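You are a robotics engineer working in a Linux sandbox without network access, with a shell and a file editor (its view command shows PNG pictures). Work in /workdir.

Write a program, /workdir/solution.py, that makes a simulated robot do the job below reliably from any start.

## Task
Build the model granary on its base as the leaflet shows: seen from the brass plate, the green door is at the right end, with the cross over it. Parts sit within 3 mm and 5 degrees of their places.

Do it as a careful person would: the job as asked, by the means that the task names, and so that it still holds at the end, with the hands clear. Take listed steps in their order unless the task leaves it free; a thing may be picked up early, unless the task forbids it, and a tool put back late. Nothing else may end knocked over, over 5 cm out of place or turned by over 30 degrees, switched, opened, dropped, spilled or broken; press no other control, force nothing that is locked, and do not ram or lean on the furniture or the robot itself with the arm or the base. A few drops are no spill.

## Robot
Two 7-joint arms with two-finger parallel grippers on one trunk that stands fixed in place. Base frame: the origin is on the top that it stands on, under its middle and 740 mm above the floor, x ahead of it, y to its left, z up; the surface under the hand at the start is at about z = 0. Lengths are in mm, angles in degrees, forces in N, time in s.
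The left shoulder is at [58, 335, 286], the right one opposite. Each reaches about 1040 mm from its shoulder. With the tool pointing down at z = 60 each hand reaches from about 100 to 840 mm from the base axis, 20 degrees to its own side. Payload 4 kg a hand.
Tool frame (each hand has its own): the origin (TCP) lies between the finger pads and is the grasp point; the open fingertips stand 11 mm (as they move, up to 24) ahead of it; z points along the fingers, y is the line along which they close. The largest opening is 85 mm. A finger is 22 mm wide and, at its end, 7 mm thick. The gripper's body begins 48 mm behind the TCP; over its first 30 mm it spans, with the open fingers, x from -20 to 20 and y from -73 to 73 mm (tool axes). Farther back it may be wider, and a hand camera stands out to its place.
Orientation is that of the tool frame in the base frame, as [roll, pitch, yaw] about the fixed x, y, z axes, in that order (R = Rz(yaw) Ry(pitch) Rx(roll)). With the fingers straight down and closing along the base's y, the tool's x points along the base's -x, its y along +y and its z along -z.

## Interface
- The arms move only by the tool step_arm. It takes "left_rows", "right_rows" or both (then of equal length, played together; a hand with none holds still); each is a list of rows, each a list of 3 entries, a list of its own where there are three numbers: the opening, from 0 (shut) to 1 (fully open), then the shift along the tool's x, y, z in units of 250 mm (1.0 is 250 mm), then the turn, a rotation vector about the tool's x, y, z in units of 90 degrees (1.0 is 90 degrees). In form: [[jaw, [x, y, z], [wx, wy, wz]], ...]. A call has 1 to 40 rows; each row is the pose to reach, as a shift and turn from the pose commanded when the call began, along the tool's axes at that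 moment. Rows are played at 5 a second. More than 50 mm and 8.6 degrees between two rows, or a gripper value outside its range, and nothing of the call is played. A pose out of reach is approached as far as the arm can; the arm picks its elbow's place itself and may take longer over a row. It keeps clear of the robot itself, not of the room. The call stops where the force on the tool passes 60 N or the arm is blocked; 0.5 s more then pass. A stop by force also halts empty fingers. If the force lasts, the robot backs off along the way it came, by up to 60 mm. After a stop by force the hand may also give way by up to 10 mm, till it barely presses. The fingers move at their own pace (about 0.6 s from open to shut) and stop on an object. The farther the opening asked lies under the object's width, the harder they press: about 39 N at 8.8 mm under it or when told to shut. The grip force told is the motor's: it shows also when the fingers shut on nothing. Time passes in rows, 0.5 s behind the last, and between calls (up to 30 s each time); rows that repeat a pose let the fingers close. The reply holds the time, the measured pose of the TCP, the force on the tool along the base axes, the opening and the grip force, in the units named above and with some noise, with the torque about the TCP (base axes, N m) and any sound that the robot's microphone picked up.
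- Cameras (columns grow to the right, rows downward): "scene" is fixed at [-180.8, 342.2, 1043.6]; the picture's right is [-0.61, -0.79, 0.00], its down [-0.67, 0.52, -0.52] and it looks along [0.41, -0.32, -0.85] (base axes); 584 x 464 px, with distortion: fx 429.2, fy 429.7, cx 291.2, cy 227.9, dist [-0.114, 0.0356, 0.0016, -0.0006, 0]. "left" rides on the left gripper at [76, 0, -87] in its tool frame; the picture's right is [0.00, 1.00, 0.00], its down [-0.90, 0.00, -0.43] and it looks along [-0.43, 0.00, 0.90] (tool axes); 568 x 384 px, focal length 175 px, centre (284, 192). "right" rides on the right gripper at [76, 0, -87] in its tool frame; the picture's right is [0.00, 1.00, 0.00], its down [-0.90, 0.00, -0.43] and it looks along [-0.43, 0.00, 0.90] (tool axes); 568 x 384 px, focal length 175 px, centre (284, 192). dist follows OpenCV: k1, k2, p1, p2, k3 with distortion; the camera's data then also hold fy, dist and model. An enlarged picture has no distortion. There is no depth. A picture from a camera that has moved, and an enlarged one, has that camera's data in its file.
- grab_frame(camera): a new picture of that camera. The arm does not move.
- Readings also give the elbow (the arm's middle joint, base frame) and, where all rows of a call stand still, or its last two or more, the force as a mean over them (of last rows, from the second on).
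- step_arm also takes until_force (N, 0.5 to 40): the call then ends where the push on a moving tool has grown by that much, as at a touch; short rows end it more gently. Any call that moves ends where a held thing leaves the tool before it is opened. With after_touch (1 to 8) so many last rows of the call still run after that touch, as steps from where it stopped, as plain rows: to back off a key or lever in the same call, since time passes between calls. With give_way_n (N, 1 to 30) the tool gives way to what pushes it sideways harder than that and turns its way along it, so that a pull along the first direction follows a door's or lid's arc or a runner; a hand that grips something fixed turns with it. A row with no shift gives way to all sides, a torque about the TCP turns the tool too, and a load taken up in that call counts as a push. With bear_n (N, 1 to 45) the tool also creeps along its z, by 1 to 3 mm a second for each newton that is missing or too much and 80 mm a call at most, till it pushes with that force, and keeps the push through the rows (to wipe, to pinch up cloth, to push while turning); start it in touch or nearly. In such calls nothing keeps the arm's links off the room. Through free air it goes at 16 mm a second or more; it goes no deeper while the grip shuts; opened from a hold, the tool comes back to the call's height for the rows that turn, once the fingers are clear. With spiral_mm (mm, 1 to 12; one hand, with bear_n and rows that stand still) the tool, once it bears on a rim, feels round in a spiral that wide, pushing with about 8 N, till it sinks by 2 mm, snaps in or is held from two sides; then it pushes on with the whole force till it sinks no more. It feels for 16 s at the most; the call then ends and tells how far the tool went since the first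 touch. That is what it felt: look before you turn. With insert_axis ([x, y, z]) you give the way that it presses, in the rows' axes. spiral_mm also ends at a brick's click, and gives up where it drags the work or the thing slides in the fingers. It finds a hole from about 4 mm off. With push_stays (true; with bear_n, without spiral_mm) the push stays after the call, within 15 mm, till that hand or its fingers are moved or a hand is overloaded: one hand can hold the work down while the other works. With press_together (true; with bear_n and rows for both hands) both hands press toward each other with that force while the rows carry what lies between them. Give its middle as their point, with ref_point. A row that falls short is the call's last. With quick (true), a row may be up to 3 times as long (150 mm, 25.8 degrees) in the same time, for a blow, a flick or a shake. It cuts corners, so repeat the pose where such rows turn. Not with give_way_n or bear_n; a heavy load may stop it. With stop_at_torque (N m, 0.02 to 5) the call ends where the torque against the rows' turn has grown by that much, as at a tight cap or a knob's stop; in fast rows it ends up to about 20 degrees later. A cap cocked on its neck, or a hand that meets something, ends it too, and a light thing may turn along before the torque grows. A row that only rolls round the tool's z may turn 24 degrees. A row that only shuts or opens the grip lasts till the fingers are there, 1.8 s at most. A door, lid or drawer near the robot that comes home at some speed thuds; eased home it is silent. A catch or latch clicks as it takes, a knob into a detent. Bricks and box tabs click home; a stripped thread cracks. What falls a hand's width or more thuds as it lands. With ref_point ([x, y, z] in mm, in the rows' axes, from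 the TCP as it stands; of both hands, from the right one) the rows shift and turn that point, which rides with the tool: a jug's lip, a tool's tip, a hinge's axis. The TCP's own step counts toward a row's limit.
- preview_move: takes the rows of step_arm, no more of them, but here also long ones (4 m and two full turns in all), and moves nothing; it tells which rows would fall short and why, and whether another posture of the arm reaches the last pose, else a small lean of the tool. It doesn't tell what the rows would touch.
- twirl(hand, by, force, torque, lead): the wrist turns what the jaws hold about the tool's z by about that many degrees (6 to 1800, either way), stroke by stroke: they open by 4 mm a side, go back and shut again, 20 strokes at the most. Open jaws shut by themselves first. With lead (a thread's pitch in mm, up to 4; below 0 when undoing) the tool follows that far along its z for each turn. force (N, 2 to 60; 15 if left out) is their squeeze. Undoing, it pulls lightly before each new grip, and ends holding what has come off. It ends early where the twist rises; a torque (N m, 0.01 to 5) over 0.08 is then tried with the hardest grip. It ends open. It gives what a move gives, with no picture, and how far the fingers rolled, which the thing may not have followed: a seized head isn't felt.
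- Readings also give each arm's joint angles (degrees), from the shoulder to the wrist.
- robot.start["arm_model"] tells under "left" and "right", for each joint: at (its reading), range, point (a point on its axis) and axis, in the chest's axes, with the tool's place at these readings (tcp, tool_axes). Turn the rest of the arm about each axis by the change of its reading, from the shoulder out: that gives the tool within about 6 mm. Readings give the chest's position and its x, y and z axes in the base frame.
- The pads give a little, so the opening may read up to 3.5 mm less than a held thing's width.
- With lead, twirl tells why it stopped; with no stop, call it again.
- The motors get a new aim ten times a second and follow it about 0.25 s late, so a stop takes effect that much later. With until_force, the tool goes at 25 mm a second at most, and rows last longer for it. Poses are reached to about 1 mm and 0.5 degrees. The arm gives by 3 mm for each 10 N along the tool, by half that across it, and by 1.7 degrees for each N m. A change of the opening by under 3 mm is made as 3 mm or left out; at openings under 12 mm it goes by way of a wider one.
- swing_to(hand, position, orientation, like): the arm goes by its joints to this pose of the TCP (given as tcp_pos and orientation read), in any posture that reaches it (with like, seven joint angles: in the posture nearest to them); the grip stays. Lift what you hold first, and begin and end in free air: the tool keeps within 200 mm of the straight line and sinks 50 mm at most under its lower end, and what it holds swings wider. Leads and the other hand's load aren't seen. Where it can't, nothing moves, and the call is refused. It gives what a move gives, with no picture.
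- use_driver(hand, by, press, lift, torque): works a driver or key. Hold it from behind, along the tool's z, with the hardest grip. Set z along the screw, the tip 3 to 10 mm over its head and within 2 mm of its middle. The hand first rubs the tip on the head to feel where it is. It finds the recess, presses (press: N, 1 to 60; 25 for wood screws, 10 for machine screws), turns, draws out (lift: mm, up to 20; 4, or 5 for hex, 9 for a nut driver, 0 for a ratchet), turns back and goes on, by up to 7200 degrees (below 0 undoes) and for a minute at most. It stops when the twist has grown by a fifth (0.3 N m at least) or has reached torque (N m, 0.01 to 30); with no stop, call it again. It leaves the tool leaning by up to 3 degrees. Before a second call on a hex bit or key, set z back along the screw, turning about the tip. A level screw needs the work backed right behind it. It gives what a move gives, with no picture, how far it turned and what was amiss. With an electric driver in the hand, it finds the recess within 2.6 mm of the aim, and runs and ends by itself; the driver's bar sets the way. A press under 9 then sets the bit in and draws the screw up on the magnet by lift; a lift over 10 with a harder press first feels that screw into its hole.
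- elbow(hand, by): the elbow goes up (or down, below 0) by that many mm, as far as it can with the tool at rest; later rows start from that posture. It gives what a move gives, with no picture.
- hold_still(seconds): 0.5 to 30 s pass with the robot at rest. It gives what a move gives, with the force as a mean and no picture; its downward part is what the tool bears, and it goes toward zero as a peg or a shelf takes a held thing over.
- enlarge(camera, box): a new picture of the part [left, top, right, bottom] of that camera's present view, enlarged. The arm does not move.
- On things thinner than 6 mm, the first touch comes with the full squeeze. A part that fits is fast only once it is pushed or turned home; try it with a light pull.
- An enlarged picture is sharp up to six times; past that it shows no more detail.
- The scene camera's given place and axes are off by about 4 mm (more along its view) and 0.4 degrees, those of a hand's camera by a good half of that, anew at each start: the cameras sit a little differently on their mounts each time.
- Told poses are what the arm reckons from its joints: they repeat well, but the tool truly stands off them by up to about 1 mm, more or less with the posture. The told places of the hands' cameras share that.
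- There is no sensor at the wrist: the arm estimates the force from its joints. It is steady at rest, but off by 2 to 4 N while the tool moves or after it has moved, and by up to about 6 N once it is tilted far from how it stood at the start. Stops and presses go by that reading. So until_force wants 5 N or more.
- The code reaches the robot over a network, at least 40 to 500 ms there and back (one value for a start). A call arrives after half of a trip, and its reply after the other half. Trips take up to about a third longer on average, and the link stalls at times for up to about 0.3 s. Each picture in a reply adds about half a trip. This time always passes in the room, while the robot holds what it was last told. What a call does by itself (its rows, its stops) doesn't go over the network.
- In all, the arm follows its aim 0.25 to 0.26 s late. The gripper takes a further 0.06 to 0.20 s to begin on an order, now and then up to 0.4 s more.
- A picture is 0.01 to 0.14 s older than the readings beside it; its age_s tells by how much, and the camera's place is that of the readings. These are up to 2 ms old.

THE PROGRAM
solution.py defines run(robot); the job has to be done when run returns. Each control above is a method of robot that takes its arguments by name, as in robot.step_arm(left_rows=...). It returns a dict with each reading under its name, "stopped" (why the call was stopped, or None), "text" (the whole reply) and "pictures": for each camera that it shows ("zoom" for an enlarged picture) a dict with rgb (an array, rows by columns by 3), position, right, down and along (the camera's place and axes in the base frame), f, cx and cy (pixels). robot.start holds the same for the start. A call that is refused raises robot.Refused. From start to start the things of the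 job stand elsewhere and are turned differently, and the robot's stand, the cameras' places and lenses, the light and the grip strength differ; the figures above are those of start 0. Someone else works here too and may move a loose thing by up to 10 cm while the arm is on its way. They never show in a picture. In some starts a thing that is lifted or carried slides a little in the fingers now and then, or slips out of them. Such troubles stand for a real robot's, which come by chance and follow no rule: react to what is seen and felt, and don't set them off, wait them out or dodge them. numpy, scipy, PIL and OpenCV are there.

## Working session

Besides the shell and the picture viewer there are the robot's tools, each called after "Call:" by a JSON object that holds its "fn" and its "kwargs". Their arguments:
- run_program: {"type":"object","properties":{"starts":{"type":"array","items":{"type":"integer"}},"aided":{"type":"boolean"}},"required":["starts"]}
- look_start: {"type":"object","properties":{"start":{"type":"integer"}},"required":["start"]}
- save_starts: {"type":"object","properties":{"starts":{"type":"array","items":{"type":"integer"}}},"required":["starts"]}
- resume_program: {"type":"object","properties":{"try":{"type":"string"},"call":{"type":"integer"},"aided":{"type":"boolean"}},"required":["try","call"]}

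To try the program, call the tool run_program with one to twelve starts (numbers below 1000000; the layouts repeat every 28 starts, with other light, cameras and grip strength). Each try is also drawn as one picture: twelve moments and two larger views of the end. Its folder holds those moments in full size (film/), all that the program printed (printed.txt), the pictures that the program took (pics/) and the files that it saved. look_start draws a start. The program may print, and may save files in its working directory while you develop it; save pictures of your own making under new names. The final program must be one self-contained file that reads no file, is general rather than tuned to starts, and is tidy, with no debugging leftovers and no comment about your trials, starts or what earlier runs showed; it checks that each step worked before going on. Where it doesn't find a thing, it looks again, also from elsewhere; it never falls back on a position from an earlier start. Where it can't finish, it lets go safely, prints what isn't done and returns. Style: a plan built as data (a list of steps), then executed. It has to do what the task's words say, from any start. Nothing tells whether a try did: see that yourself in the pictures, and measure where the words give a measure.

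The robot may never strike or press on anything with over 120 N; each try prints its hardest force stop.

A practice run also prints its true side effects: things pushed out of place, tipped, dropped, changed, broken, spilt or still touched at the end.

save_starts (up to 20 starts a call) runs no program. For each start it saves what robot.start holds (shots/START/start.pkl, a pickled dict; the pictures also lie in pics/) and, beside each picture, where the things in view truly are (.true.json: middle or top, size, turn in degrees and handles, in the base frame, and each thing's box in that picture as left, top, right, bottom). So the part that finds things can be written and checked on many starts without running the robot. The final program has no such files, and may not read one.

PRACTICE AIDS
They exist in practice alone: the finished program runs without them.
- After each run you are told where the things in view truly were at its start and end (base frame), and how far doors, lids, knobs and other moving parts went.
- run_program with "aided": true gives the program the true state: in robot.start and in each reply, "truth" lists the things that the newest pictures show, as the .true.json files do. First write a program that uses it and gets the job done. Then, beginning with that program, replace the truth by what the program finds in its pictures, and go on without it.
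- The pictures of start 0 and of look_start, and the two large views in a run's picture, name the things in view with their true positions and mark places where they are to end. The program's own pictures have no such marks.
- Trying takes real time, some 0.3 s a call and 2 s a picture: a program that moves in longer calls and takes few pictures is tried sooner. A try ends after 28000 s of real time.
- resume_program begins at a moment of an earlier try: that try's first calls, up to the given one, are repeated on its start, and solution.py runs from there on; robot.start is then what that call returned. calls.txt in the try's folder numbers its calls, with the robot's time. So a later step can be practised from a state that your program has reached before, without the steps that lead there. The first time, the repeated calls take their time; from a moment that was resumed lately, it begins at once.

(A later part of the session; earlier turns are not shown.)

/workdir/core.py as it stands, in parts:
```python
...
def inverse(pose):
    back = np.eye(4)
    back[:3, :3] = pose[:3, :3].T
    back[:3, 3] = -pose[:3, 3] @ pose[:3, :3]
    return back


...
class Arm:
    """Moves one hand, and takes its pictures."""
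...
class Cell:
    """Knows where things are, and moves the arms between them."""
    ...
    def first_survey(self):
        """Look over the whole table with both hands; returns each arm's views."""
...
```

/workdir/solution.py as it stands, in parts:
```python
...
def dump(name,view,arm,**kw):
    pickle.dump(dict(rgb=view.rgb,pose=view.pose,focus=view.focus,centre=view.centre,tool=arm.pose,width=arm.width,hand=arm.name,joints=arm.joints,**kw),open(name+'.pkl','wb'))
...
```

View /workdir/v/a.png

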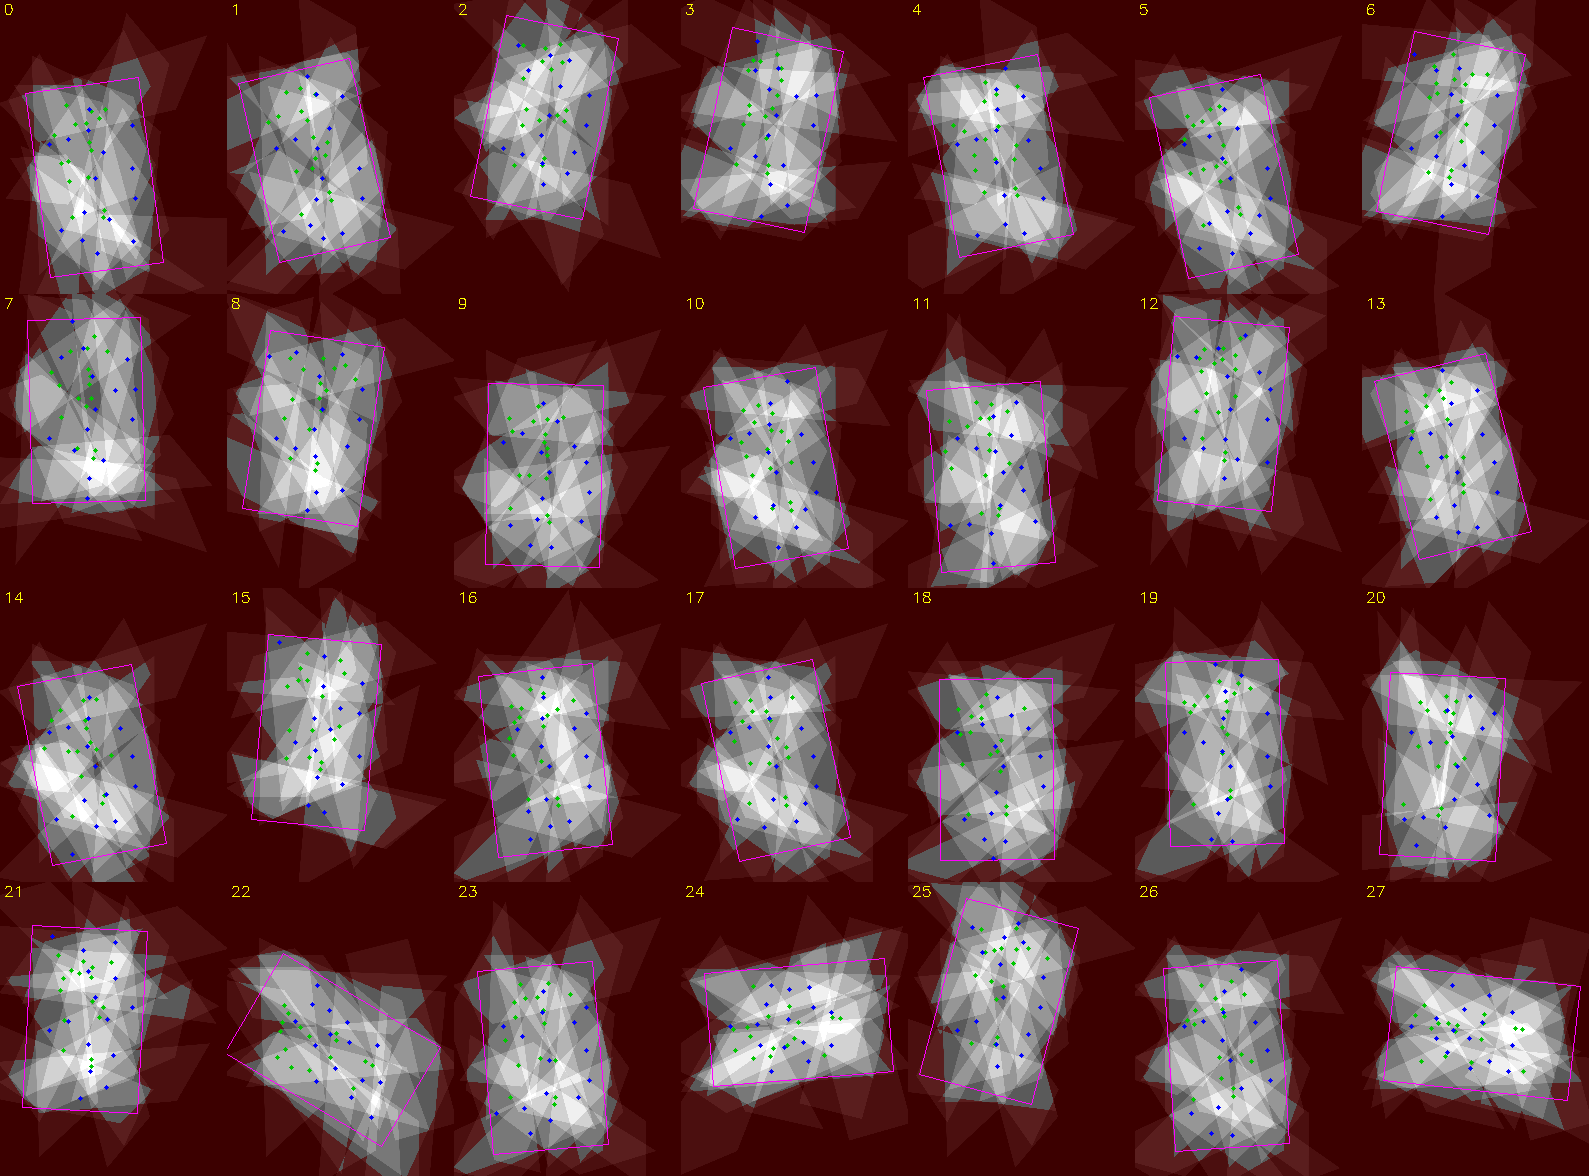

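```bash
cd /workdir && cat > devlog.py <<'EOF'


# ---- dev only
import pickle, time, sys
np.set_printoptions(precision=2, suppress=True, linewidth=200)
def viewdict(v):
    return dict(rgb=v.rgb, pose=v.told, focus=v.focus, centre=v.centre, mount=inverse(v.told) @ v.pose, tint=v.tint, **getattr(v, 'extra', {}))
_enlarge = Arm.enlarge
_count = [0]
def enlarge(self, box_):
    v = _enlarge(self, box_)
    v.extra = dict(hand=self.name, tool=self.pose, width=self.width, arms=[(a.pose, a.elbow, a.width) for a in ARMS], n=_count[0])
    _count[0] += 1
    return v
Arm.enlarge = enlarge
ARMS = []
_init = Arm.__init__
def init(self, *a):
    _init(self, *a); ARMS.append(self)
Arm.__init__ = init
EOF
cat > e8.py <<'EOF'
def run(robot):
    c=Cell(robot); W=c.first_survey()
    pickle.dump(dict(start=robot.start,views=[viewdict(v) for w in W.values() for v in w]),open('survey2.pkl','wb'))
    print([len(w) for w in W.values()])
EOF
cat core.py devlog.py e8.py > solution.py
```

```text
(no output)
```

Call:
{"fn": "run_program", "kwargs": {"starts": [0,10,13,22,23,24,26,27,2,7,15,11], "aided": true}}

```text
start 0: the program ran to its end; ended at 68 s after 72 calls; force stops 0; side effects: none; picture: runs/014_start0/film.png
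truly, at the start (base frame, mm): granary base middle [363.0, -229.0, 11.0], turned -79.0 degrees; granary pillar middle [488.0, 283.0, 39.0], turned 127.0 degrees; pillar capstone middle [379.0, -24.0, 6.0], turned -75.0 degrees; granary pillar middle [445.0, 216.0, 39.0], turned 11.0 degrees; pillar capstone middle [106.0, 88.0, 6.0], turned -123.0 degrees; granary pillar middle [159.0, -126.0, 39.0], turned 101.0 degrees; pillar capstone middle [261.0, 164.0, 6.0], turned -109.0 degrees; granary pillar middle [209.0, -108.0, 39.0], turned 5.0 degrees; pillar capstone middle [381.0, 266.0, 6.0], turned 114.0 degrees; granary pillar middle [370.0, 34.0, 39.0], turned 52.0 degrees; pillar capstone middle [346.0, 172.0, 6.0], turned 77.0 degrees; granary pillar middle [215.0, -262.0, 39.0], turned 179.0 degrees; pillar capstone middle [193.0, 309.0, 6.0], turned 24.0 degrees; granary floor middle [243.0, -530.0, 19.0], turned 25.0 degrees; door gable middle [478.0, -477.0, 59.0], turned 86.0 degrees; plain gable middle [474.0, -532.0, 59.0], turned -94.0 degrees
truly, at the end (base frame, mm): granary base middle [363.0, -229.0, 11.0], turned -79.0 degrees; granary pillar middle [488.0, 283.0, 39.0], turned 127.0 degrees; pillar capstone middle [379.0, -24.0, 6.0], turned -75.0 degrees; granary pillar middle [445.0, 216.0, 39.0], turned 11.0 degrees; pillar capstone middle [106.0, 88.0, 6.0], turned -123.0 degrees; granary pillar middle [159.0, -126.0, 39.0], turned 101.0 degrees; pillar capstone middle [261.0, 164.0, 6.0], turned -109.0 degrees; granary pillar middle [209.0, -108.0, 39.0], turned 5.0 degrees; pillar capstone middle [381.0, 266.0, 6.0], turned 114.0 degrees; granary pillar middle [370.0, 34.0, 39.0], turned 52.0 degrees; pillar capstone middle [346.0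, 172.0, 6.0], turned 77.0 degrees; granary pillar middle [215.0, -262.0, 39.0], turned 179.0 degrees; pillar capstone middle [193.0, 309.0, 6.0], turned 24.0 degrees; granary floor middle [243.0, -530.0, 19.0], turned 25.0 degrees; door gable middle [478.0, -477.0, 59.0], turned 86.0 degrees; plain gable middle [474.0, -532.0, 59.0], turned -94.0 degrees
[10, 20]

start 10: the program ran to its end; ended at 78 s after 72 calls; force stops 0; side effects: none; picture: runs/014_start10/film.png
truly, at the start (base frame, mm): granary base middle [366.0, -205.0, 11.0], turned -80.0 degrees; granary pillar middle [448.0, 71.0, 39.0], turned -83.0 degrees; pillar capstone middle [164.0, 229.0, 6.0], turned -114.0 degrees; granary pillar middle [342.0, -65.0, 29.0], turned 100.0 degrees; pillar capstone middle [153.0, -12.0, 6.0], turned 105.0 degrees; granary pillar middle [376.0, 75.0, 39.0], turned -152.0 degrees; pillar capstone middle [187.0, -120.0, 6.0], turned -150.0 degrees; granary pillar middle [525.0, -166.0, 39.0], turned -52.0 degrees; pillar capstone middle [382.0, 203.0, 6.0], turned -179.0 degrees; granary pillar middle [229.0, -262.0, 39.0], turned 116.0 degrees; pillar capstone middle [275.0, 264.0, 6.0], turned -149.0 degrees; granary pillar middle [247.0, 141.0, 39.0], turned -137.0 degrees; pillar capstone middle [501.0, -6.0, 6.0], turned 169.0 degrees; granary floor middle [380.0, -511.0, 19.0], turned -80.0 degrees; door gable middle [520.0, -464.0, 59.0], turned 97.0 degrees; plain gable middle [527.0, -520.0, 59.0], turned -83.0 degrees
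truly, at the end (base frame, mm): granary base middle [366.0, -205.0, 11.0], turned -80.0 degrees; granary pillar middle [448.0, 71.0, 39.0], turned -83.0 degrees; pillar capstone middle [164.0, 229.0, 6.0], turned -114.0 degrees; granary pillar middle [342.0, -65.0, 29.0], turned 100.0 degrees; pillar capstone middle [153.0, -12.0, 6.0], turned 105.0 degrees; granary pillar middle [376.0, 75.0, 39.0], turned -152.0 degrees; pillar capstone middle [187.0, -120.0, 6.0], turned -150.0 degrees; granary pillar middle [525.0, -166.0, 39.0], turned -52.0 degrees; pillar capstone middle [382.0, 203.0, 6.0], turned -179.0 degrees; granary pillar middle [229.0, -262.0, 39.0], turned 116.0 degrees; pillar capstone middle [275.0, 264.0, 6.0], turned -149.0 degrees; granary pillar middle [247.0, 141.0, 39.0], turned -137.0 degrees; pillar capstone middle [501.0, -6.0, 6.0], turned 169.0 degrees; granary floor middle [380.0, -511.0, 19.0], turned -80.0 degrees; door gable middle [520.0, -464.0, 59.0], turned 97.0 degrees; plain gable middle [527.0, -520.0, 59.0], turned -83.0 degrees
[12, 18]

start 13: the program ran to its end; ended at 112 s after 68 calls; force stops 0; side effects: none; picture: runs/014_start13/film.png
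truly, at the start (base frame, mm): granary base middle [327.0, -119.0, 11.0], turned -75.0 degrees; granary pillar middle [311.0, 315.0, 39.0], turned 130.0 degrees; pillar capstone middle [175.0, 343.0, 6.0], turned -98.0 degrees; granary pillar middle [334.0, 161.0, 12.0], turned -93.0 degrees; pillar capstone middle [28.0, 137.0, 6.0], turned -114.0 degrees; granary pillar middle [73.0, 70.0, 39.0], turned -154.0 degrees; pillar capstone middle [177.0, 261.0, 6.0], turned -83.0 degrees; granary pillar middle [454.0, -126.0, 39.0], turned 164.0 degrees; pillar capstone middle [33.0, 217.0, 6.0], turned 132.0 degrees; granary pillar middle [188.0, -191.0, 39.0], turned 115.0 degrees; pillar capstone middle [274.0, 376.0, 6.0], turned -104.0 degrees; granary pillar middle [135.0, -84.0, 39.0], turned -46.0 degrees; pillar capstone middle [366.0, 441.0, 6.0], turned -85.0 degrees; granary floor middle [213.0, -439.0, 19.0], turned 18.0 degrees; door gable middle [457.0, -328.0, 59.0], turned 89.0 degrees; plain gable middle [456.0, -384.0, 59.0], turned -91.0 degrees
truly, at the end (base frame, mm): granary base middle [327.0, -119.0, 11.0], turned -75.0 degrees; granary pillar middle [311.0, 315.0, 39.0], turned 130.0 degrees; pillar capstone middle [175.0, 343.0, 6.0], turned -98.0 degrees; granary pillar middle [334.0, 161.0, 12.0], turned -93.0 degrees; pillar capstone middle [28.0, 137.0, 6.0], turned -114.0 degrees; granary pillar middle [73.0, 70.0, 39.0], turned -154.0 degrees; pillar capstone middle [177.0, 261.0, 6.0], turned -83.0 degrees; granary pillar middle [454.0, -126.0, 39.0], turned 164.0 degrees; pillar capstone middle [33.0, 217.0, 6.0], turned 132.0 degrees; granary pillar middle [188.0, -191.0, 39.0], turned 115.0 degrees; pillar capstone middle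 [274.0, 376.0, 6.0], turned -104.0 degrees; granary pillar middle [135.0, -84.0, 39.0], turned -46.0 degrees; pillar capstone middle [366.0, 441.0, 6.0], turned -85.0 degrees; granary floor middle [213.0, -439.0, 19.0], turned 18.0 degrees; door gable middle [457.0, -328.0, 59.0], turned 89.0 degrees; roof cross middle [492.0, -65.0, 30.0], turned 144.0 degrees
[10, 18]

start 22: the program ran to its end; ended at 64 s after 70 calls; force stops 0; side effects: none; picture: runs/014_start22/film.png
truly, at the start (base frame, mm): granary base middle [469.0, -212.0, 11.0], turned -24.0 degrees; granary pillar middle [317.0, -54.0, 39.0], turned -75.0 degrees; pillar capstone middle [76.0, -218.0, 6.0], turned 158.0 degrees; granary pillar middle [130.0, 175.0, 39.0], turned -156.0 degrees; pillar capstone middle [182.0, -293.0, 6.0], turned -82.0 degrees; granary pillar middle [158.0, 114.0, 39.0], turned 136.0 degrees; granary pillar middle [115.0, 47.0, 39.0], turned 71.0 degrees; pillar capstone middle [137.0, -155.0, 6.0], turned -98.0 degrees; granary pillar middle [521.0, -91.0, 39.0], turned 126.0 degrees; pillar capstone middle [251.0, 10.0, 6.0], turned 40.0 degrees; granary pillar middle [312.0, -313.0, 39.0], turned -24.0 degrees; pillar capstone middle [100.0, -21.0, 6.0], turned -168.0 degrees; granary floor middle [642.0, -449.0, 19.0], turned 23.0 degrees; door gable middle [737.0, -247.0, 59.0], turned 149.0 degrees; plain gable middle [785.0, -276.0, 59.0], turned -31.0 degrees; roof cross middle [516.0, -32.0, 30.0], turned -159.0 degrees
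truly, at the end (base frame, mm): granary base middle [469.0, -212.0, 11.0], turned -24.0 degrees; granary pillar middle [317.0, -54.0, 39.0], turned -75.0 degrees; pillar capstone middle [76.0, -218.0, 6.0], turned 158.0 degrees; granary pillar middle [130.0, 175.0, 39.0], turned -156.0 degrees; pillar capstone middle [182.0, -293.0, 6.0], turned -82.0 degrees; granary pillar middle [158.0, 114.0, 39.0], turned 136.0 degrees; pillar capstone middle [-14.0, 106.0, 6.0], turned 28.0 degrees; granary pillar middle [115.0, 47.0, 39.0], turned 71.0 degrees; pillar capstone middle [137.0, -155.0, 6.0], turned -98.0 degrees; granary pillar middle [521.0, -91.0, 39.0], turned 126.0 degrees; pillar capstone middle [251.0, 10.0, 6.0], turned 40.0 degrees; granary pillar middle [312.0, -313.0, 39.0], turned -24.0 degrees; pillar capstone middle [100.0, -21.0, 6.0], turned -168.0 degrees; granary floor middle [642.0, -449.0, 19.0], turned 23.0 degrees; door gable middle [737.0, -247.0, 59.0], turned 149.0 degrees; plain gable middle [785.0, -276.0, 59.0], turned -31.0 degrees
[8, 22]

start 23: the program ran to its end; ended at 78 s after 71 calls; force stops 0; side effects: none; picture: runs/014_start23/film.png
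truly, at the start (base frame, mm): granary base middle [346.0, -220.0, 11.0], turned -82.0 degrees; granary pillar middle [160.0, 87.0, 10.0], turned 5.0 degrees; pillar capstone middle [372.0, 39.0, 6.0], turned 69.0 degrees; granary pillar middle [153.0, 195.0, 39.0], turned 113.0 degrees; pillar capstone middle [229.0, 229.0, 6.0], turned 64.0 degrees; granary pillar middle [458.0, -239.0, 39.0], turned -5.0 degrees; pillar capstone middle [195.0, 329.0, 6.0], turned -46.0 degrees; granary pillar middle [369.0, 139.0, 39.0], turned -5.0 degrees; pillar capstone middle [403.0, 337.0, 6.0], turned -67.0 degrees; granary pillar middle [181.0, -278.0, 39.0], turned -47.0 degrees; pillar capstone middle [324.0, 233.0, 6.0], turned -86.0 degrees; granary pillar middle [567.0, 255.0, 39.0], turned -52.0 degrees; pillar capstone middle [80.0, -84.0, 6.0], turned -83.0 degrees; granary floor middle [122.0, -518.0, 19.0], turned -159.0 degrees; door gable middle [456.0, -513.0, 59.0], turned 83.0 degrees; plain gable middle [449.0, -568.0, 59.0], turned -97.0 degrees
truly, at the end (base frame, mm): granary base middle [346.0, -220.0, 11.0], turned -82.0 degrees; granary pillar middle [160.0, 87.0, 10.0], turned 5.0 degrees; pillar capstone middle [372.0, 39.0, 6.0], turned 69.0 degrees; granary pillar middle [153.0, 195.0, 39.0], turned 113.0 degrees; pillar capstone middle [229.0, 229.0, 6.0], turned 64.0 degrees; granary pillar middle [458.0, -239.0, 39.0], turned -5.0 degrees; pillar capstone middle [195.0, 329.0, 6.0], turned -46.0 degrees; granary pillar middle [369.0, 139.0, 39.0], turned -5.0 degrees; pillar capstone middle [403.0, 337.0, 6.0], turned -67.0 degrees; granary pillar middle [181.0, -278.0, 39.0], turned -47.0 degrees; pillar capstone middle [324.0, 233.0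, 6.0], turned -86.0 degrees; granary pillar middle [567.0, 255.0, 39.0], turned -52.0 degrees; pillar capstone middle [80.0, -84.0, 6.0], turned -83.0 degrees; granary floor middle [122.0, -518.0, 19.0], turned -159.0 degrees; door gable middle [456.0, -513.0, 59.0], turned 83.0 degrees; plain gable middle [449.0, -568.0, 59.0], turned -97.0 degrees
[8, 22]

start 24: the program ran to its end; ended at 67 s after 70 calls; force stops 0; side effects: none; picture: runs/014_start24/film.png
truly, at the start (base frame, mm): granary base middle [579.0, 47.0, 11.0], turned -4.0 degrees; granary pillar middle [216.0, -56.0, 39.0], turned 104.0 degrees; pillar capstone middle [237.0, -221.0, 6.0], turned 138.0 degrees; granary pillar middle [89.0, -4.0, 39.0], turned -124.0 degrees; pillar capstone middle [243.0, 314.0, 6.0], turned -23.0 degrees; granary pillar middle [492.0, -127.0, 39.0], turned 28.0 degrees; pillar capstone middle [103.0, -165.0, 6.0], turned -155.0 degrees; granary pillar middle [549.0, -75.0, 39.0], turned -163.0 degrees; pillar capstone middle [388.0, -145.0, 6.0], turned 69.0 degrees; granary pillar middle [370.0, -208.0, 39.0], turned 45.0 degrees; pillar capstone middle [197.0, 11.0, 6.0], turned -131.0 degrees; granary pillar middle [510.0, 166.0, 39.0], turned -113.0 degrees; pillar capstone middle [355.0, 94.0, 6.0], turned -179.0 degrees; granary floor middle [775.0, -201.0, 19.0], turned 78.0 degrees; door gable middle [836.0, 84.0, 59.0], turned 177.0 degrees; plain gable middle [892.0, 80.0, 59.0], turned -3.0 degrees
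truly, at the end (base frame, mm): granary base middle [579.0, 47.0, 11.0], turned -4.0 degrees; granary pillar middle [216.0, -56.0, 39.0], turned 104.0 degrees; pillar capstone middle [237.0, -221.0, 6.0], turned 138.0 degrees; granary pillar middle [89.0, -4.0, 39.0], turned -124.0 degrees; pillar capstone middle [243.0, 314.0, 6.0], turned -23.0 degrees; granary pillar middle [492.0, -127.0, 39.0], turned 28.0 degrees; pillar capstone middle [103.0, -165.0, 6.0], turned -155.0 degrees; granary pillar middle [549.0, -75.0, 39.0], turned -163.0 degrees; pillar capstone middle [388.0, -145.0, 6.0], turned 69.0 degrees; granary pillar middle [370.0, -208.0, 39.0], turned 45.0 degrees; pillar capstone middle [197.0, 11.0, 6.0], turned -131.0 degrees; granary pillar middle [510.0, 166.0, 39.0], turned -113.0 degrees; pillar capstone middle [355.0, 94.0, 6.0], turned -179.0 degrees; granary floor middle [775.0, -201.0, 19.0], turned 78.0 degrees; door gable middle [836.0, 84.0, 59.0], turned 177.0 degrees; plain gable middle [892.0, 80.0, 59.0], turned -3.0 degrees
[16, 14]

start 26: the program ran to its end; ended at 100 s after 74 calls; force stops 0; side effects: none; picture: runs/014_start26/film.png
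truly, at the start (base frame, mm): granary base middle [331.0, -215.0, 11.0], turned -81.0 degrees; pillar capstone middle [144.0, 31.0, 6.0], turned 4.0 degrees; granary pillar middle [369.0, 89.0, 39.0], turned -159.0 degrees; pillar capstone middle [350.0, 148.0, 6.0], turned 109.0 degrees; granary pillar middle [497.0, -190.0, 39.0], turned -169.0 degrees; pillar capstone middle [516.0, 260.0, 6.0], turned -39.0 degrees; granary pillar middle [569.0, -247.0, 39.0], turned -77.0 degrees; pillar capstone middle [423.0, 355.0, 6.0], turned -81.0 degrees; granary pillar middle [194.0, 328.0, 39.0], turned 86.0 degrees; pillar capstone middle [152.0, 141.0, 6.0], turned 28.0 degrees; granary pillar middle [93.0, 66.0, 39.0], turned -77.0 degrees; pillar capstone middle [297.0, 228.0, 6.0], turned -71.0 degrees; granary floor middle [133.0, -527.0, 19.0], turned 129.0 degrees; door gable middle [436.0, -448.0, 59.0], turned 92.0 degrees; plain gable middle [438.0, -504.0, 59.0], turned -88.0 degrees; roof cross middle [347.0, -376.0, 7.0], turned -32.0 degrees
truly, at the end (base frame, mm): granary base middle [331.0, -215.0, 11.0], turned -81.0 degrees; granary pillar middle [171.0, -169.0, 39.0], turned -3.0 degrees; pillar capstone middle [144.0, 31.0, 6.0], turned 4.0 degrees; granary pillar middle [369.0, 89.0, 39.0], turned -159.0 degrees; pillar capstone middle [350.0, 148.0, 6.0], turned 109.0 degrees; granary pillar middle [497.0, -190.0, 39.0], turned -169.0 degrees; pillar capstone middle [516.0, 260.0, 6.0], turned -39.0 degrees; granary pillar middle [569.0, -247.0, 39.0], turned -77.0 degrees; pillar capstone middle [423.0, 355.0, 6.0], turned -81.0 degrees; granary pillar middle [194.0, 328.0, 39.0], turned 86.0 degrees; pillar capstone middle [152.0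, 141.0, 6.0], turned 28.0 degrees; granary pillar middle [93.0, 66.0, 39.0], turned -77.0 degrees; pillar capstone middle [297.0, 228.0, 6.0], turned -71.0 degrees; granary floor middle [133.0, -527.0, 19.0], turned 129.0 degrees; door gable middle [436.0, -448.0, 59.0], turned 92.0 degrees; plain gable middle [438.0, -504.0, 59.0], turned -88.0 degrees
[12, 18]

start 27: the program ran to its end; ended at 76 s after 71 calls; force stops 0; side effects: none; picture: runs/014_start27/film.png
truly, at the start (base frame, mm): granary base middle [595.0, -81.0, 11.0], turned -8.0 degrees; granary pillar middle [411.0, 25.0, 39.0], turned 117.0 degrees; pillar capstone middle [143.0, -242.0, 6.0], turned -35.0 degrees; granary pillar middle [273.0, 42.0, 39.0], turned -30.0 degrees; pillar capstone middle [167.0, 175.0, 6.0], turned -113.0 degrees; granary pillar middle [343.0, 43.0, 39.0], turned 47.0 degrees; pillar capstone middle [326.0, -204.0, 6.0], turned -80.0 degrees; granary pillar middle [607.0, 38.0, 39.0], turned 95.0 degrees; pillar capstone middle [218.0, -1.0, 6.0], turned -96.0 degrees; granary pillar middle [517.0, -256.0, 39.0], turned -106.0 degrees; pillar capstone middle [613.0, 107.0, 6.0], turned 26.0 degrees; granary pillar middle [399.0, -22.0, 39.0], turned 133.0 degrees; pillar capstone middle [98.0, 98.0, 6.0], turned 105.0 degrees; granary floor middle [905.0, -321.0, 19.0], turned 69.0 degrees; door gable middle [846.0, -1.0, 59.0], turned 179.0 degrees; plain gable middle [902.0, -2.0, 59.0], turned -1.0 degrees
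truly, at the end (base frame, mm): granary base middle [595.0, -81.0, 11.0], turned -8.0 degrees; granary pillar middle [411.0, 25.0, 39.0], turned 117.0 degrees; pillar capstone middle [143.0, -242.0, 6.0], turned -35.0 degrees; granary pillar middle [273.0, 42.0, 39.0], turned -30.0 degrees; pillar capstone middle [167.0, 175.0, 6.0], turned -113.0 degrees; granary pillar middle [343.0, 43.0, 39.0], turned 47.0 degrees; pillar capstone middle [326.0, -204.0, 6.0], turned -80.0 degrees; granary pillar middle [607.0, 38.0, 39.0], turned 95.0 degrees; pillar capstone middle [218.0, -1.0, 6.0], turned -96.0 degrees; granary pillar middle [517.0, -256.0, 39.0], turned -106.0 degrees; pillar capstone middle [613.0, 107.0, 6.0], turned 26.0 degrees; granary pillar middle [399.0, -22.0, 39.0], turned 133.0 degrees; pillar capstone middle [98.0, 98.0, 6.0], turned 105.0 degrees; granary floor middle [905.0, -321.0, 19.0], turned 69.0 degrees; door gable middle [846.0, -1.0, 59.0], turned 179.0 degrees; plain gable middle [902.0, -2.0, 59.0], turned -1.0 degrees
[14, 16]

start 2: the program ran to its end; ended at 73 s after 72 calls; force stops 0; side effects: none; picture: runs/014_start2/film.png
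truly, at the start (base frame, mm): granary base middle [334.0, 200.0, 11.0], turned -102.0 degrees; granary pillar middle [211.0, 158.0, 39.0], turned -51.0 degrees; pillar capstone middle [360.0, 637.0, 6.0], turned 67.0 degrees; granary pillar middle [216.0, 759.0, 39.0], turned 72.0 degrees; pillar capstone middle [385.0, 741.0, 6.0], turned -137.0 degrees; granary pillar middle [241.0, 282.0, 39.0], turned -55.0 degrees; pillar capstone middle [512.0, 630.0, 6.0], turned -16.0 degrees; granary pillar middle [473.0, 236.0, 39.0], turned -69.0 degrees; pillar capstone middle [430.0, 577.0, 6.0], turned -103.0 degrees; granary pillar middle [542.0, 269.0, 39.0], turned -166.0 degrees; pillar capstone middle [496.0, 766.0, 6.0], turned 91.0 degrees; granary pillar middle [528.0, 192.0, 39.0], turned -140.0 degrees; pillar capstone middle [215.0, 515.0, 6.0], turned 14.0 degrees; granary floor middle [153.0, -139.0, 19.0], turned -127.0 degrees; door gable middle [377.0, -87.0, 59.0], turned 71.0 degrees; plain gable middle [359.0, -140.0, 59.0], turned -109.0 degrees
truly, at the end (base frame, mm): granary base middle [334.0, 200.0, 11.0], turned -102.0 degrees; granary pillar middle [211.0, 158.0, 39.0], turned -51.0 degrees; pillar capstone middle [360.0, 637.0, 6.0], turned 67.0 degrees; granary pillar middle [216.0, 759.0, 39.0], turned 72.0 degrees; pillar capstone middle [385.0, 741.0, 6.0], turned -137.0 degrees; granary pillar middle [241.0, 282.0, 39.0], turned -55.0 degrees; pillar capstone middle [512.0, 630.0, 6.0], turned -16.0 degrees; granary pillar middle [473.0, 236.0, 39.0], turned -69.0 degrees; pillar capstone middle [430.0, 577.0, 6.0], turned -103.0 degrees; granary pillar middle [542.0, 269.0, 39.0], turned -166.0 degrees; pillar capstone middle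 [496.0, 766.0, 6.0], turned 91.0 degrees; granary pillar middle [528.0, 192.0, 39.0], turned -140.0 degrees; pillar capstone middle [215.0, 515.0, 6.0], turned 14.0 degrees; granary floor middle [153.0, -139.0, 19.0], turned -127.0 degrees; door gable middle [377.0, -87.0, 59.0], turned 71.0 degrees; plain gable middle [359.0, -140.0, 59.0], turned -109.0 degrees
[18, 12]

start 7: the program ran to its end; ended at 94 s after 75 calls; force stops 0; side effects: none; picture: runs/014_start7/film.png
truly, at the start (base frame, mm): granary base middle [154.0, 173.0, 11.0], turned 169.0 degrees; granary pillar middle [286.0, 315.0, 39.0], turned 4.0 degrees; pillar capstone middle [228.0, 668.0, 6.0], turned 34.0 degrees; granary pillar middle [362.0, 536.0, 39.0], turned 170.0 degrees; pillar capstone middle [504.0, 673.0, 6.0], turned 78.0 degrees; granary pillar middle [346.0, 259.0, 39.0], turned -50.0 degrees; pillar capstone middle [368.0, 423.0, 6.0], turned 105.0 degrees; granary pillar middle [85.0, 511.0, 39.0], turned -160.0 degrees; pillar capstone middle [402.0, 783.0, 6.0], turned 43.0 degrees; granary pillar middle [383.0, 320.0, 39.0], turned -156.0 degrees; pillar capstone middle [145.0, 418.0, 6.0], turned 134.0 degrees; granary pillar middle [373.0, 481.0, 39.0], turned 127.0 degrees; pillar capstone middle [350.0, 690.0, 6.0], turned -78.0 degrees; granary floor middle [276.0, -56.0, 19.0], turned -88.0 degrees; door gable middle [410.0, -75.0, 59.0], turned 78.0 degrees; plain gable middle [399.0, -130.0, 59.0], turned -102.0 degrees
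truly, at the end (base frame, mm): granary base middle [154.0, 173.0, 11.0], turned 169.0 degrees; granary pillar middle [286.0, 315.0, 39.0], turned 4.0 degrees; pillar capstone middle [228.0, 668.0, 6.0], turned 34.0 degrees; granary pillar middle [362.0, 536.0, 39.0], turned 170.0 degrees; pillar capstone middle [504.0, 673.0, 6.0], turned 78.0 degrees; granary pillar middle [346.0, 259.0, 39.0], turned -50.0 degrees; pillar capstone middle [368.0, 423.0, 6.0], turned 105.0 degrees; granary pillar middle [85.0, 511.0, 39.0], turned -160.0 degrees; pillar capstone middle [402.0, 783.0, 6.0], turned 43.0 degrees; granary pillar middle [383.0, 320.0, 39.0], turned -156.0 degrees; pillar capstone middle [145.0, 418.0, 6.0], turned 134.0 degrees; granary pillar middle [373.0, 481.0, 39.0], turned 127.0 degrees; pillar capstone middle [350.0, 690.0, 6.0], turned -78.0 degrees; granary floor middle [276.0, -56.0, 19.0], turned -88.0 degrees; door gable middle [410.0, -75.0, 59.0], turned 78.0 degrees; plain gable middle [399.0, -130.0, 59.0], turned -102.0 degrees
[22, 8]

start 15: the program ran to its end; ended at 94 s after 71 calls; force stops 0; side effects: none; picture: runs/014_start15/film.png
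truly, at the start (base frame, mm): granary base middle [334.0, 31.0, 11.0], turned -95.0 degrees; granary pillar middle [537.0, 62.0, 39.0], turned 29.0 degrees; pillar capstone middle [576.0, 461.0, 6.0], turned -15.0 degrees; granary pillar middle [299.0, 607.0, 39.0], turned 129.0 degrees; pillar capstone middle [546.0, 559.0, 6.0], turned 47.0 degrees; granary pillar middle [501.0, -32.0, 39.0], turned -147.0 degrees; pillar capstone middle [232.0, 410.0, 6.0], turned 65.0 degrees; granary pillar middle [167.0, 32.0, 39.0], turned -48.0 degrees; granary pillar middle [413.0, 290.0, 39.0], turned -74.0 degrees; pillar capstone middle [247.0, 495.0, 6.0], turned 47.0 degrees; granary pillar middle [148.0, 365.0, 39.0], turned 136.0 degrees; pillar capstone middle [302.0, 405.0, 6.0], turned 159.0 degrees; granary floor middle [145.0, -174.0, 19.0], turned -180.0 degrees; door gable middle [403.0, -205.0, 59.0], turned 85.0 degrees; plain gable middle [397.0, -261.0, 59.0], turned -95.0 degrees; roof cross middle [316.0, -168.0, 30.0], turned 158.0 degrees
truly, at the end (base frame, mm): granary base middle [334.0, 31.0, 11.0], turned -95.0 degrees; granary pillar middle [537.0, 62.0, 39.0], turned 29.0 degrees; pillar capstone middle [576.0, 461.0, 6.0], turned -15.0 degrees; granary pillar middle [299.0, 607.0, 39.0], turned 129.0 degrees; pillar capstone middle [546.0, 559.0, 6.0], turned 47.0 degrees; granary pillar middle [501.0, -32.0, 39.0], turned -147.0 degrees; pillar capstone middle [232.0, 410.0, 6.0], turned 65.0 degrees; granary pillar middle [167.0, 32.0, 39.0], turned -48.0 degrees; granary pillar middle [413.0, 290.0, 39.0], turned -74.0 degrees; pillar capstone middle [247.0, 495.0, 6.0], turned 47.0 degrees; granary pillar middle [148.0, 365.0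, 39.0], turned 136.0 degrees; pillar capstone middle [302.0, 405.0, 6.0], turned 159.0 degrees; granary floor middle [145.0, -174.0, 19.0], turned -180.0 degrees; door gable middle [403.0, -205.0, 59.0], turned 85.0 degrees; plain gable middle [397.0, -261.0, 59.0], turned -95.0 degrees; roof cross middle [316.0, -168.0, 30.0], turned 158.0 degrees
[16, 14]

start 11: the program ran to its end; ended at 94 s after 72 calls; force stops 0; side effects: none; picture: runs/014_start11/film.png
truly, at the start (base frame, mm): granary base middle [279.0, -260.0, 11.0], turned -80.0 degrees; granary pillar middle [305.0, 170.0, 39.0], turned 62.0 degrees; pillar capstone middle [20.0, -207.0, 6.0], turned -5.0 degrees; granary pillar middle [310.0, 45.0, 39.0], turned -25.0 degrees; pillar capstone middle [11.0, 142.0, 6.0], turned 23.0 degrees; granary pillar middle [305.0, -75.0, 39.0], turned -92.0 degrees; pillar capstone middle [239.0, 165.0, 6.0], turned 109.0 degrees; granary pillar middle [141.0, 110.0, 39.0], turned 174.0 degrees; pillar capstone middle [444.0, 217.0, 6.0], turned 69.0 degrees; pillar capstone middle [-26.0, -82.0, 6.0], turned -87.0 degrees; granary pillar middle [324.0, 274.0, 39.0], turned -41.0 degrees; pillar capstone middle [213.0, 285.0, 6.0], turned 61.0 degrees; granary floor middle [250.0, -543.0, 19.0], turned -81.0 degrees; door gable middle [384.0, -506.0, 59.0], turned 82.0 degrees; plain gable middle [376.0, -561.0, 59.0], turned -98.0 degrees; roof cross middle [454.0, -168.0, 30.0], turned -153.0 degrees
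truly, at the end (base frame, mm): granary base middle [279.0, -260.0, 11.0], turned -80.0 degrees; granary pillar middle [305.0, 170.0, 39.0], turned 62.0 degrees; pillar capstone middle [20.0, -207.0, 6.0], turned -5.0 degrees; granary pillar middle [310.0, 45.0, 39.0], turned -25.0 degrees; pillar capstone middle [11.0, 142.0, 6.0], turned 23.0 degrees; granary pillar middle [305.0, -75.0, 39.0], turned -92.0 degrees; pillar capstone middle [239.0, 165.0, 6.0], turned 109.0 degrees; granary pillar middle [141.0, 110.0, 39.0], turned 174.0 degrees; pillar capstone middle [444.0, 217.0, 6.0], turned 69.0 degrees; granary pillar middle [115.0, -202.0, 39.0], turned 148.0 degrees; pillar capstone middle [-26.0, -82.0, 6.0], turned -87.0 degrees; granary pillar middle [324.0, 274.0, 39.0], turned -41.0 degrees; pillar capstone middle [213.0, 285.0, 6.0], turned 61.0 degrees; granary floor middle [250.0, -543.0, 19.0], turned -81.0 degrees; door gable middle [384.0, -506.0, 59.0], turned 82.0 degrees; plain gable middle [376.0, -561.0, 59.0], turned -98.0 degrees
[10, 20]
```

```bash
cd /workdir; ls runs | tail -12 | tr '\n' ' '; df -h /workdir | tail -1; du -sh runs/014_start0; cat runs/014_start0/calls.txt | head -24 | cut -c1-150
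```

```text
014_start0 014_start10 014_start11 014_start13 014_start15 014_start2 014_start22 014_start23 014_start24 014_start26 014_start27 014_start7 /dev/vda        252G  2.2G   79G   3% /
36M	runs/014_start0
1 4.0 s step_arm
2 5.8 s step_arm
3 6.6 s elbow
4 10.8 s step_arm
5 12.3 s step_arm
6 13.2 s elbow
7 13.7 s preview_move
8 16.4 s step_arm
9 16.6 s preview_move
10 18.0 s step_arm
11 18.1 s enlarge
12 18.2 s enlarge
13 18.3 s preview_move
14 19.9 s step_arm
15 19.9 s enlarge
16 20.0 s enlarge
17 20.2 s preview_move
18 22.2 s step_arm
19 22.3 s enlarge
20 22.4 s enlarge
21 22.6 s preview_move
22 24.5 s step_arm
23 24.6 s enlarge
24 24.7 s enlarge
```

```bash
cd /workdir && ls -la . src && cat build.sh
```

```text
.:
total 276
drwxr-xr-x  8 agent agent  4096 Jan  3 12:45 .
drwxr-xr-x 22 root  root   4096 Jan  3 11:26 ..
-rwxr-xr-x  1 agent agent    46 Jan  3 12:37 build.sh
-rw-r--r--  1 agent agent 50700 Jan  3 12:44 core.py
-rw-r--r--  1 agent agent  4964 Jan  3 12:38 dev.py
-rw-r--r--  1 agent agent   652 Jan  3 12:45 devlog.py
-rw-r--r--  1 agent agent  1403 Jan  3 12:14 devtail.py
-rw-r--r--  1 agent agent   279 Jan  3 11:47 e1.py
-rw-r--r--  1 agent agent  1706 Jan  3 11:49 e2.py
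-rw-r--r--  1 agent agent  1709 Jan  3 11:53 e3.py
-rw-r--r--  1 agent agent  1454 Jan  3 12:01 e4.py
-rw-r--r--  1 agent agent   779 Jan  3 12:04 e5.py
-rw-r--r--  1 agent agent  2182 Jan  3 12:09 e6.py
-rw-r--r--  1 agent agent  1982 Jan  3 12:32 e7.py
-rw-r--r--  1 agent agent   211 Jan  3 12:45 e8.py
-rw-r--r--  1 agent agent  1586 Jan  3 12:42 fake.py
-rw-r--r--  1 agent agent   868 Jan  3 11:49 geo.py
-rw-r--r--  1 agent agent  2459 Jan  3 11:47 lib0.py
-rw-r--r--  1 agent agent  1469 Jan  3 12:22 m1.py
-rw-r--r--  1 agent agent  1040 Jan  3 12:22 m2.py
-rw-r--r--  1 agent agent  1464 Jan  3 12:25 m3.py
-rw-r--r--  1 agent agent  2247 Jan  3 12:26 m4.py
-rw-r--r--  1 agent agent  1377 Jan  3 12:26 m5.py
-rwxr-xr-x  1 agent agent    35 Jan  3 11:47 mk.sh
-rw-r--r--  1 agent agent   611 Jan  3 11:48 mont.py
-rw-r--r--  1 agent agent   278 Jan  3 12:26 mountL0.pkl
-rw-r--r--  1 agent agent   278 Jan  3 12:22 mountR0.pkl
drwxr-xr-x  2 agent agent  4096 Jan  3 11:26 pics
drwxr-xr-x 27 agent agent  4096 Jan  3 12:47 runs
drwxr-xr-x 30 agent agent  4096 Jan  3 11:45 shots
-rw-r--r--  1 agent agent 51563 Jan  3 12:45 solution.py
drwxr-xr-x  2 agent agent  4096 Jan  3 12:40 src
drwxr-xr-x  3 agent agent  4096 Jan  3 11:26 start0
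-rw-r--r--  1 agent agent  1511 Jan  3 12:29 t1.py
-rw-r--r--  1 agent agent   555 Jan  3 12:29 t2.py
-rw-r--r--  1 agent agent   500 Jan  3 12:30 t3.py
-rw-r--r--  1 agent agent   957 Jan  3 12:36 t4.py
-rw-r--r--  1 agent agent  1101 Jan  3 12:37 t5.py
-rw-r--r--  1 agent agent  1646 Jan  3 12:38 t6.py
-rw-r--r--  1 agent agent  1409 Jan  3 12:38 t7.py
-rw-r--r--  1 agent agent   830 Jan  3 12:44 t8.py
-rw-r--r--  1 agent agent   409 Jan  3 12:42 t9.py
drwxr-xr-x  2 agent agent  4096 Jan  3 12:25 v

src:
total 76
drwxr-xr-x 2 agent agent  4096 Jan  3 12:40 .
drwxr-xr-x 8 agent agent  4096 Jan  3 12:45 ..
-rw-r--r-- 1 agent agent  7672 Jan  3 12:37 a_geom.py
-rw-r--r-- 1 agent agent  1250 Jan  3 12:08 b_grip.py
-rw-r--r-- 1 agent agent  4668 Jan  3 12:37 c_parts.py
-rw-r--r-- 1 agent agent 11190 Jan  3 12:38 d_fit.py
-rw-r--r-- 1 agent agent  2449 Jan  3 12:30 e_table.py
-rw-r--r-- 1 agent agent  8610 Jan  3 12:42 f_arm.py
-rw-r--r-- 1 agent agent  5237 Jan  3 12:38 g_find.py
-rw-r--r-- 1 agent agent  9624 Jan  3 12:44 h_cell.py
#!/bin/sh
cd /workdir; cat src/*.py > core.py
```

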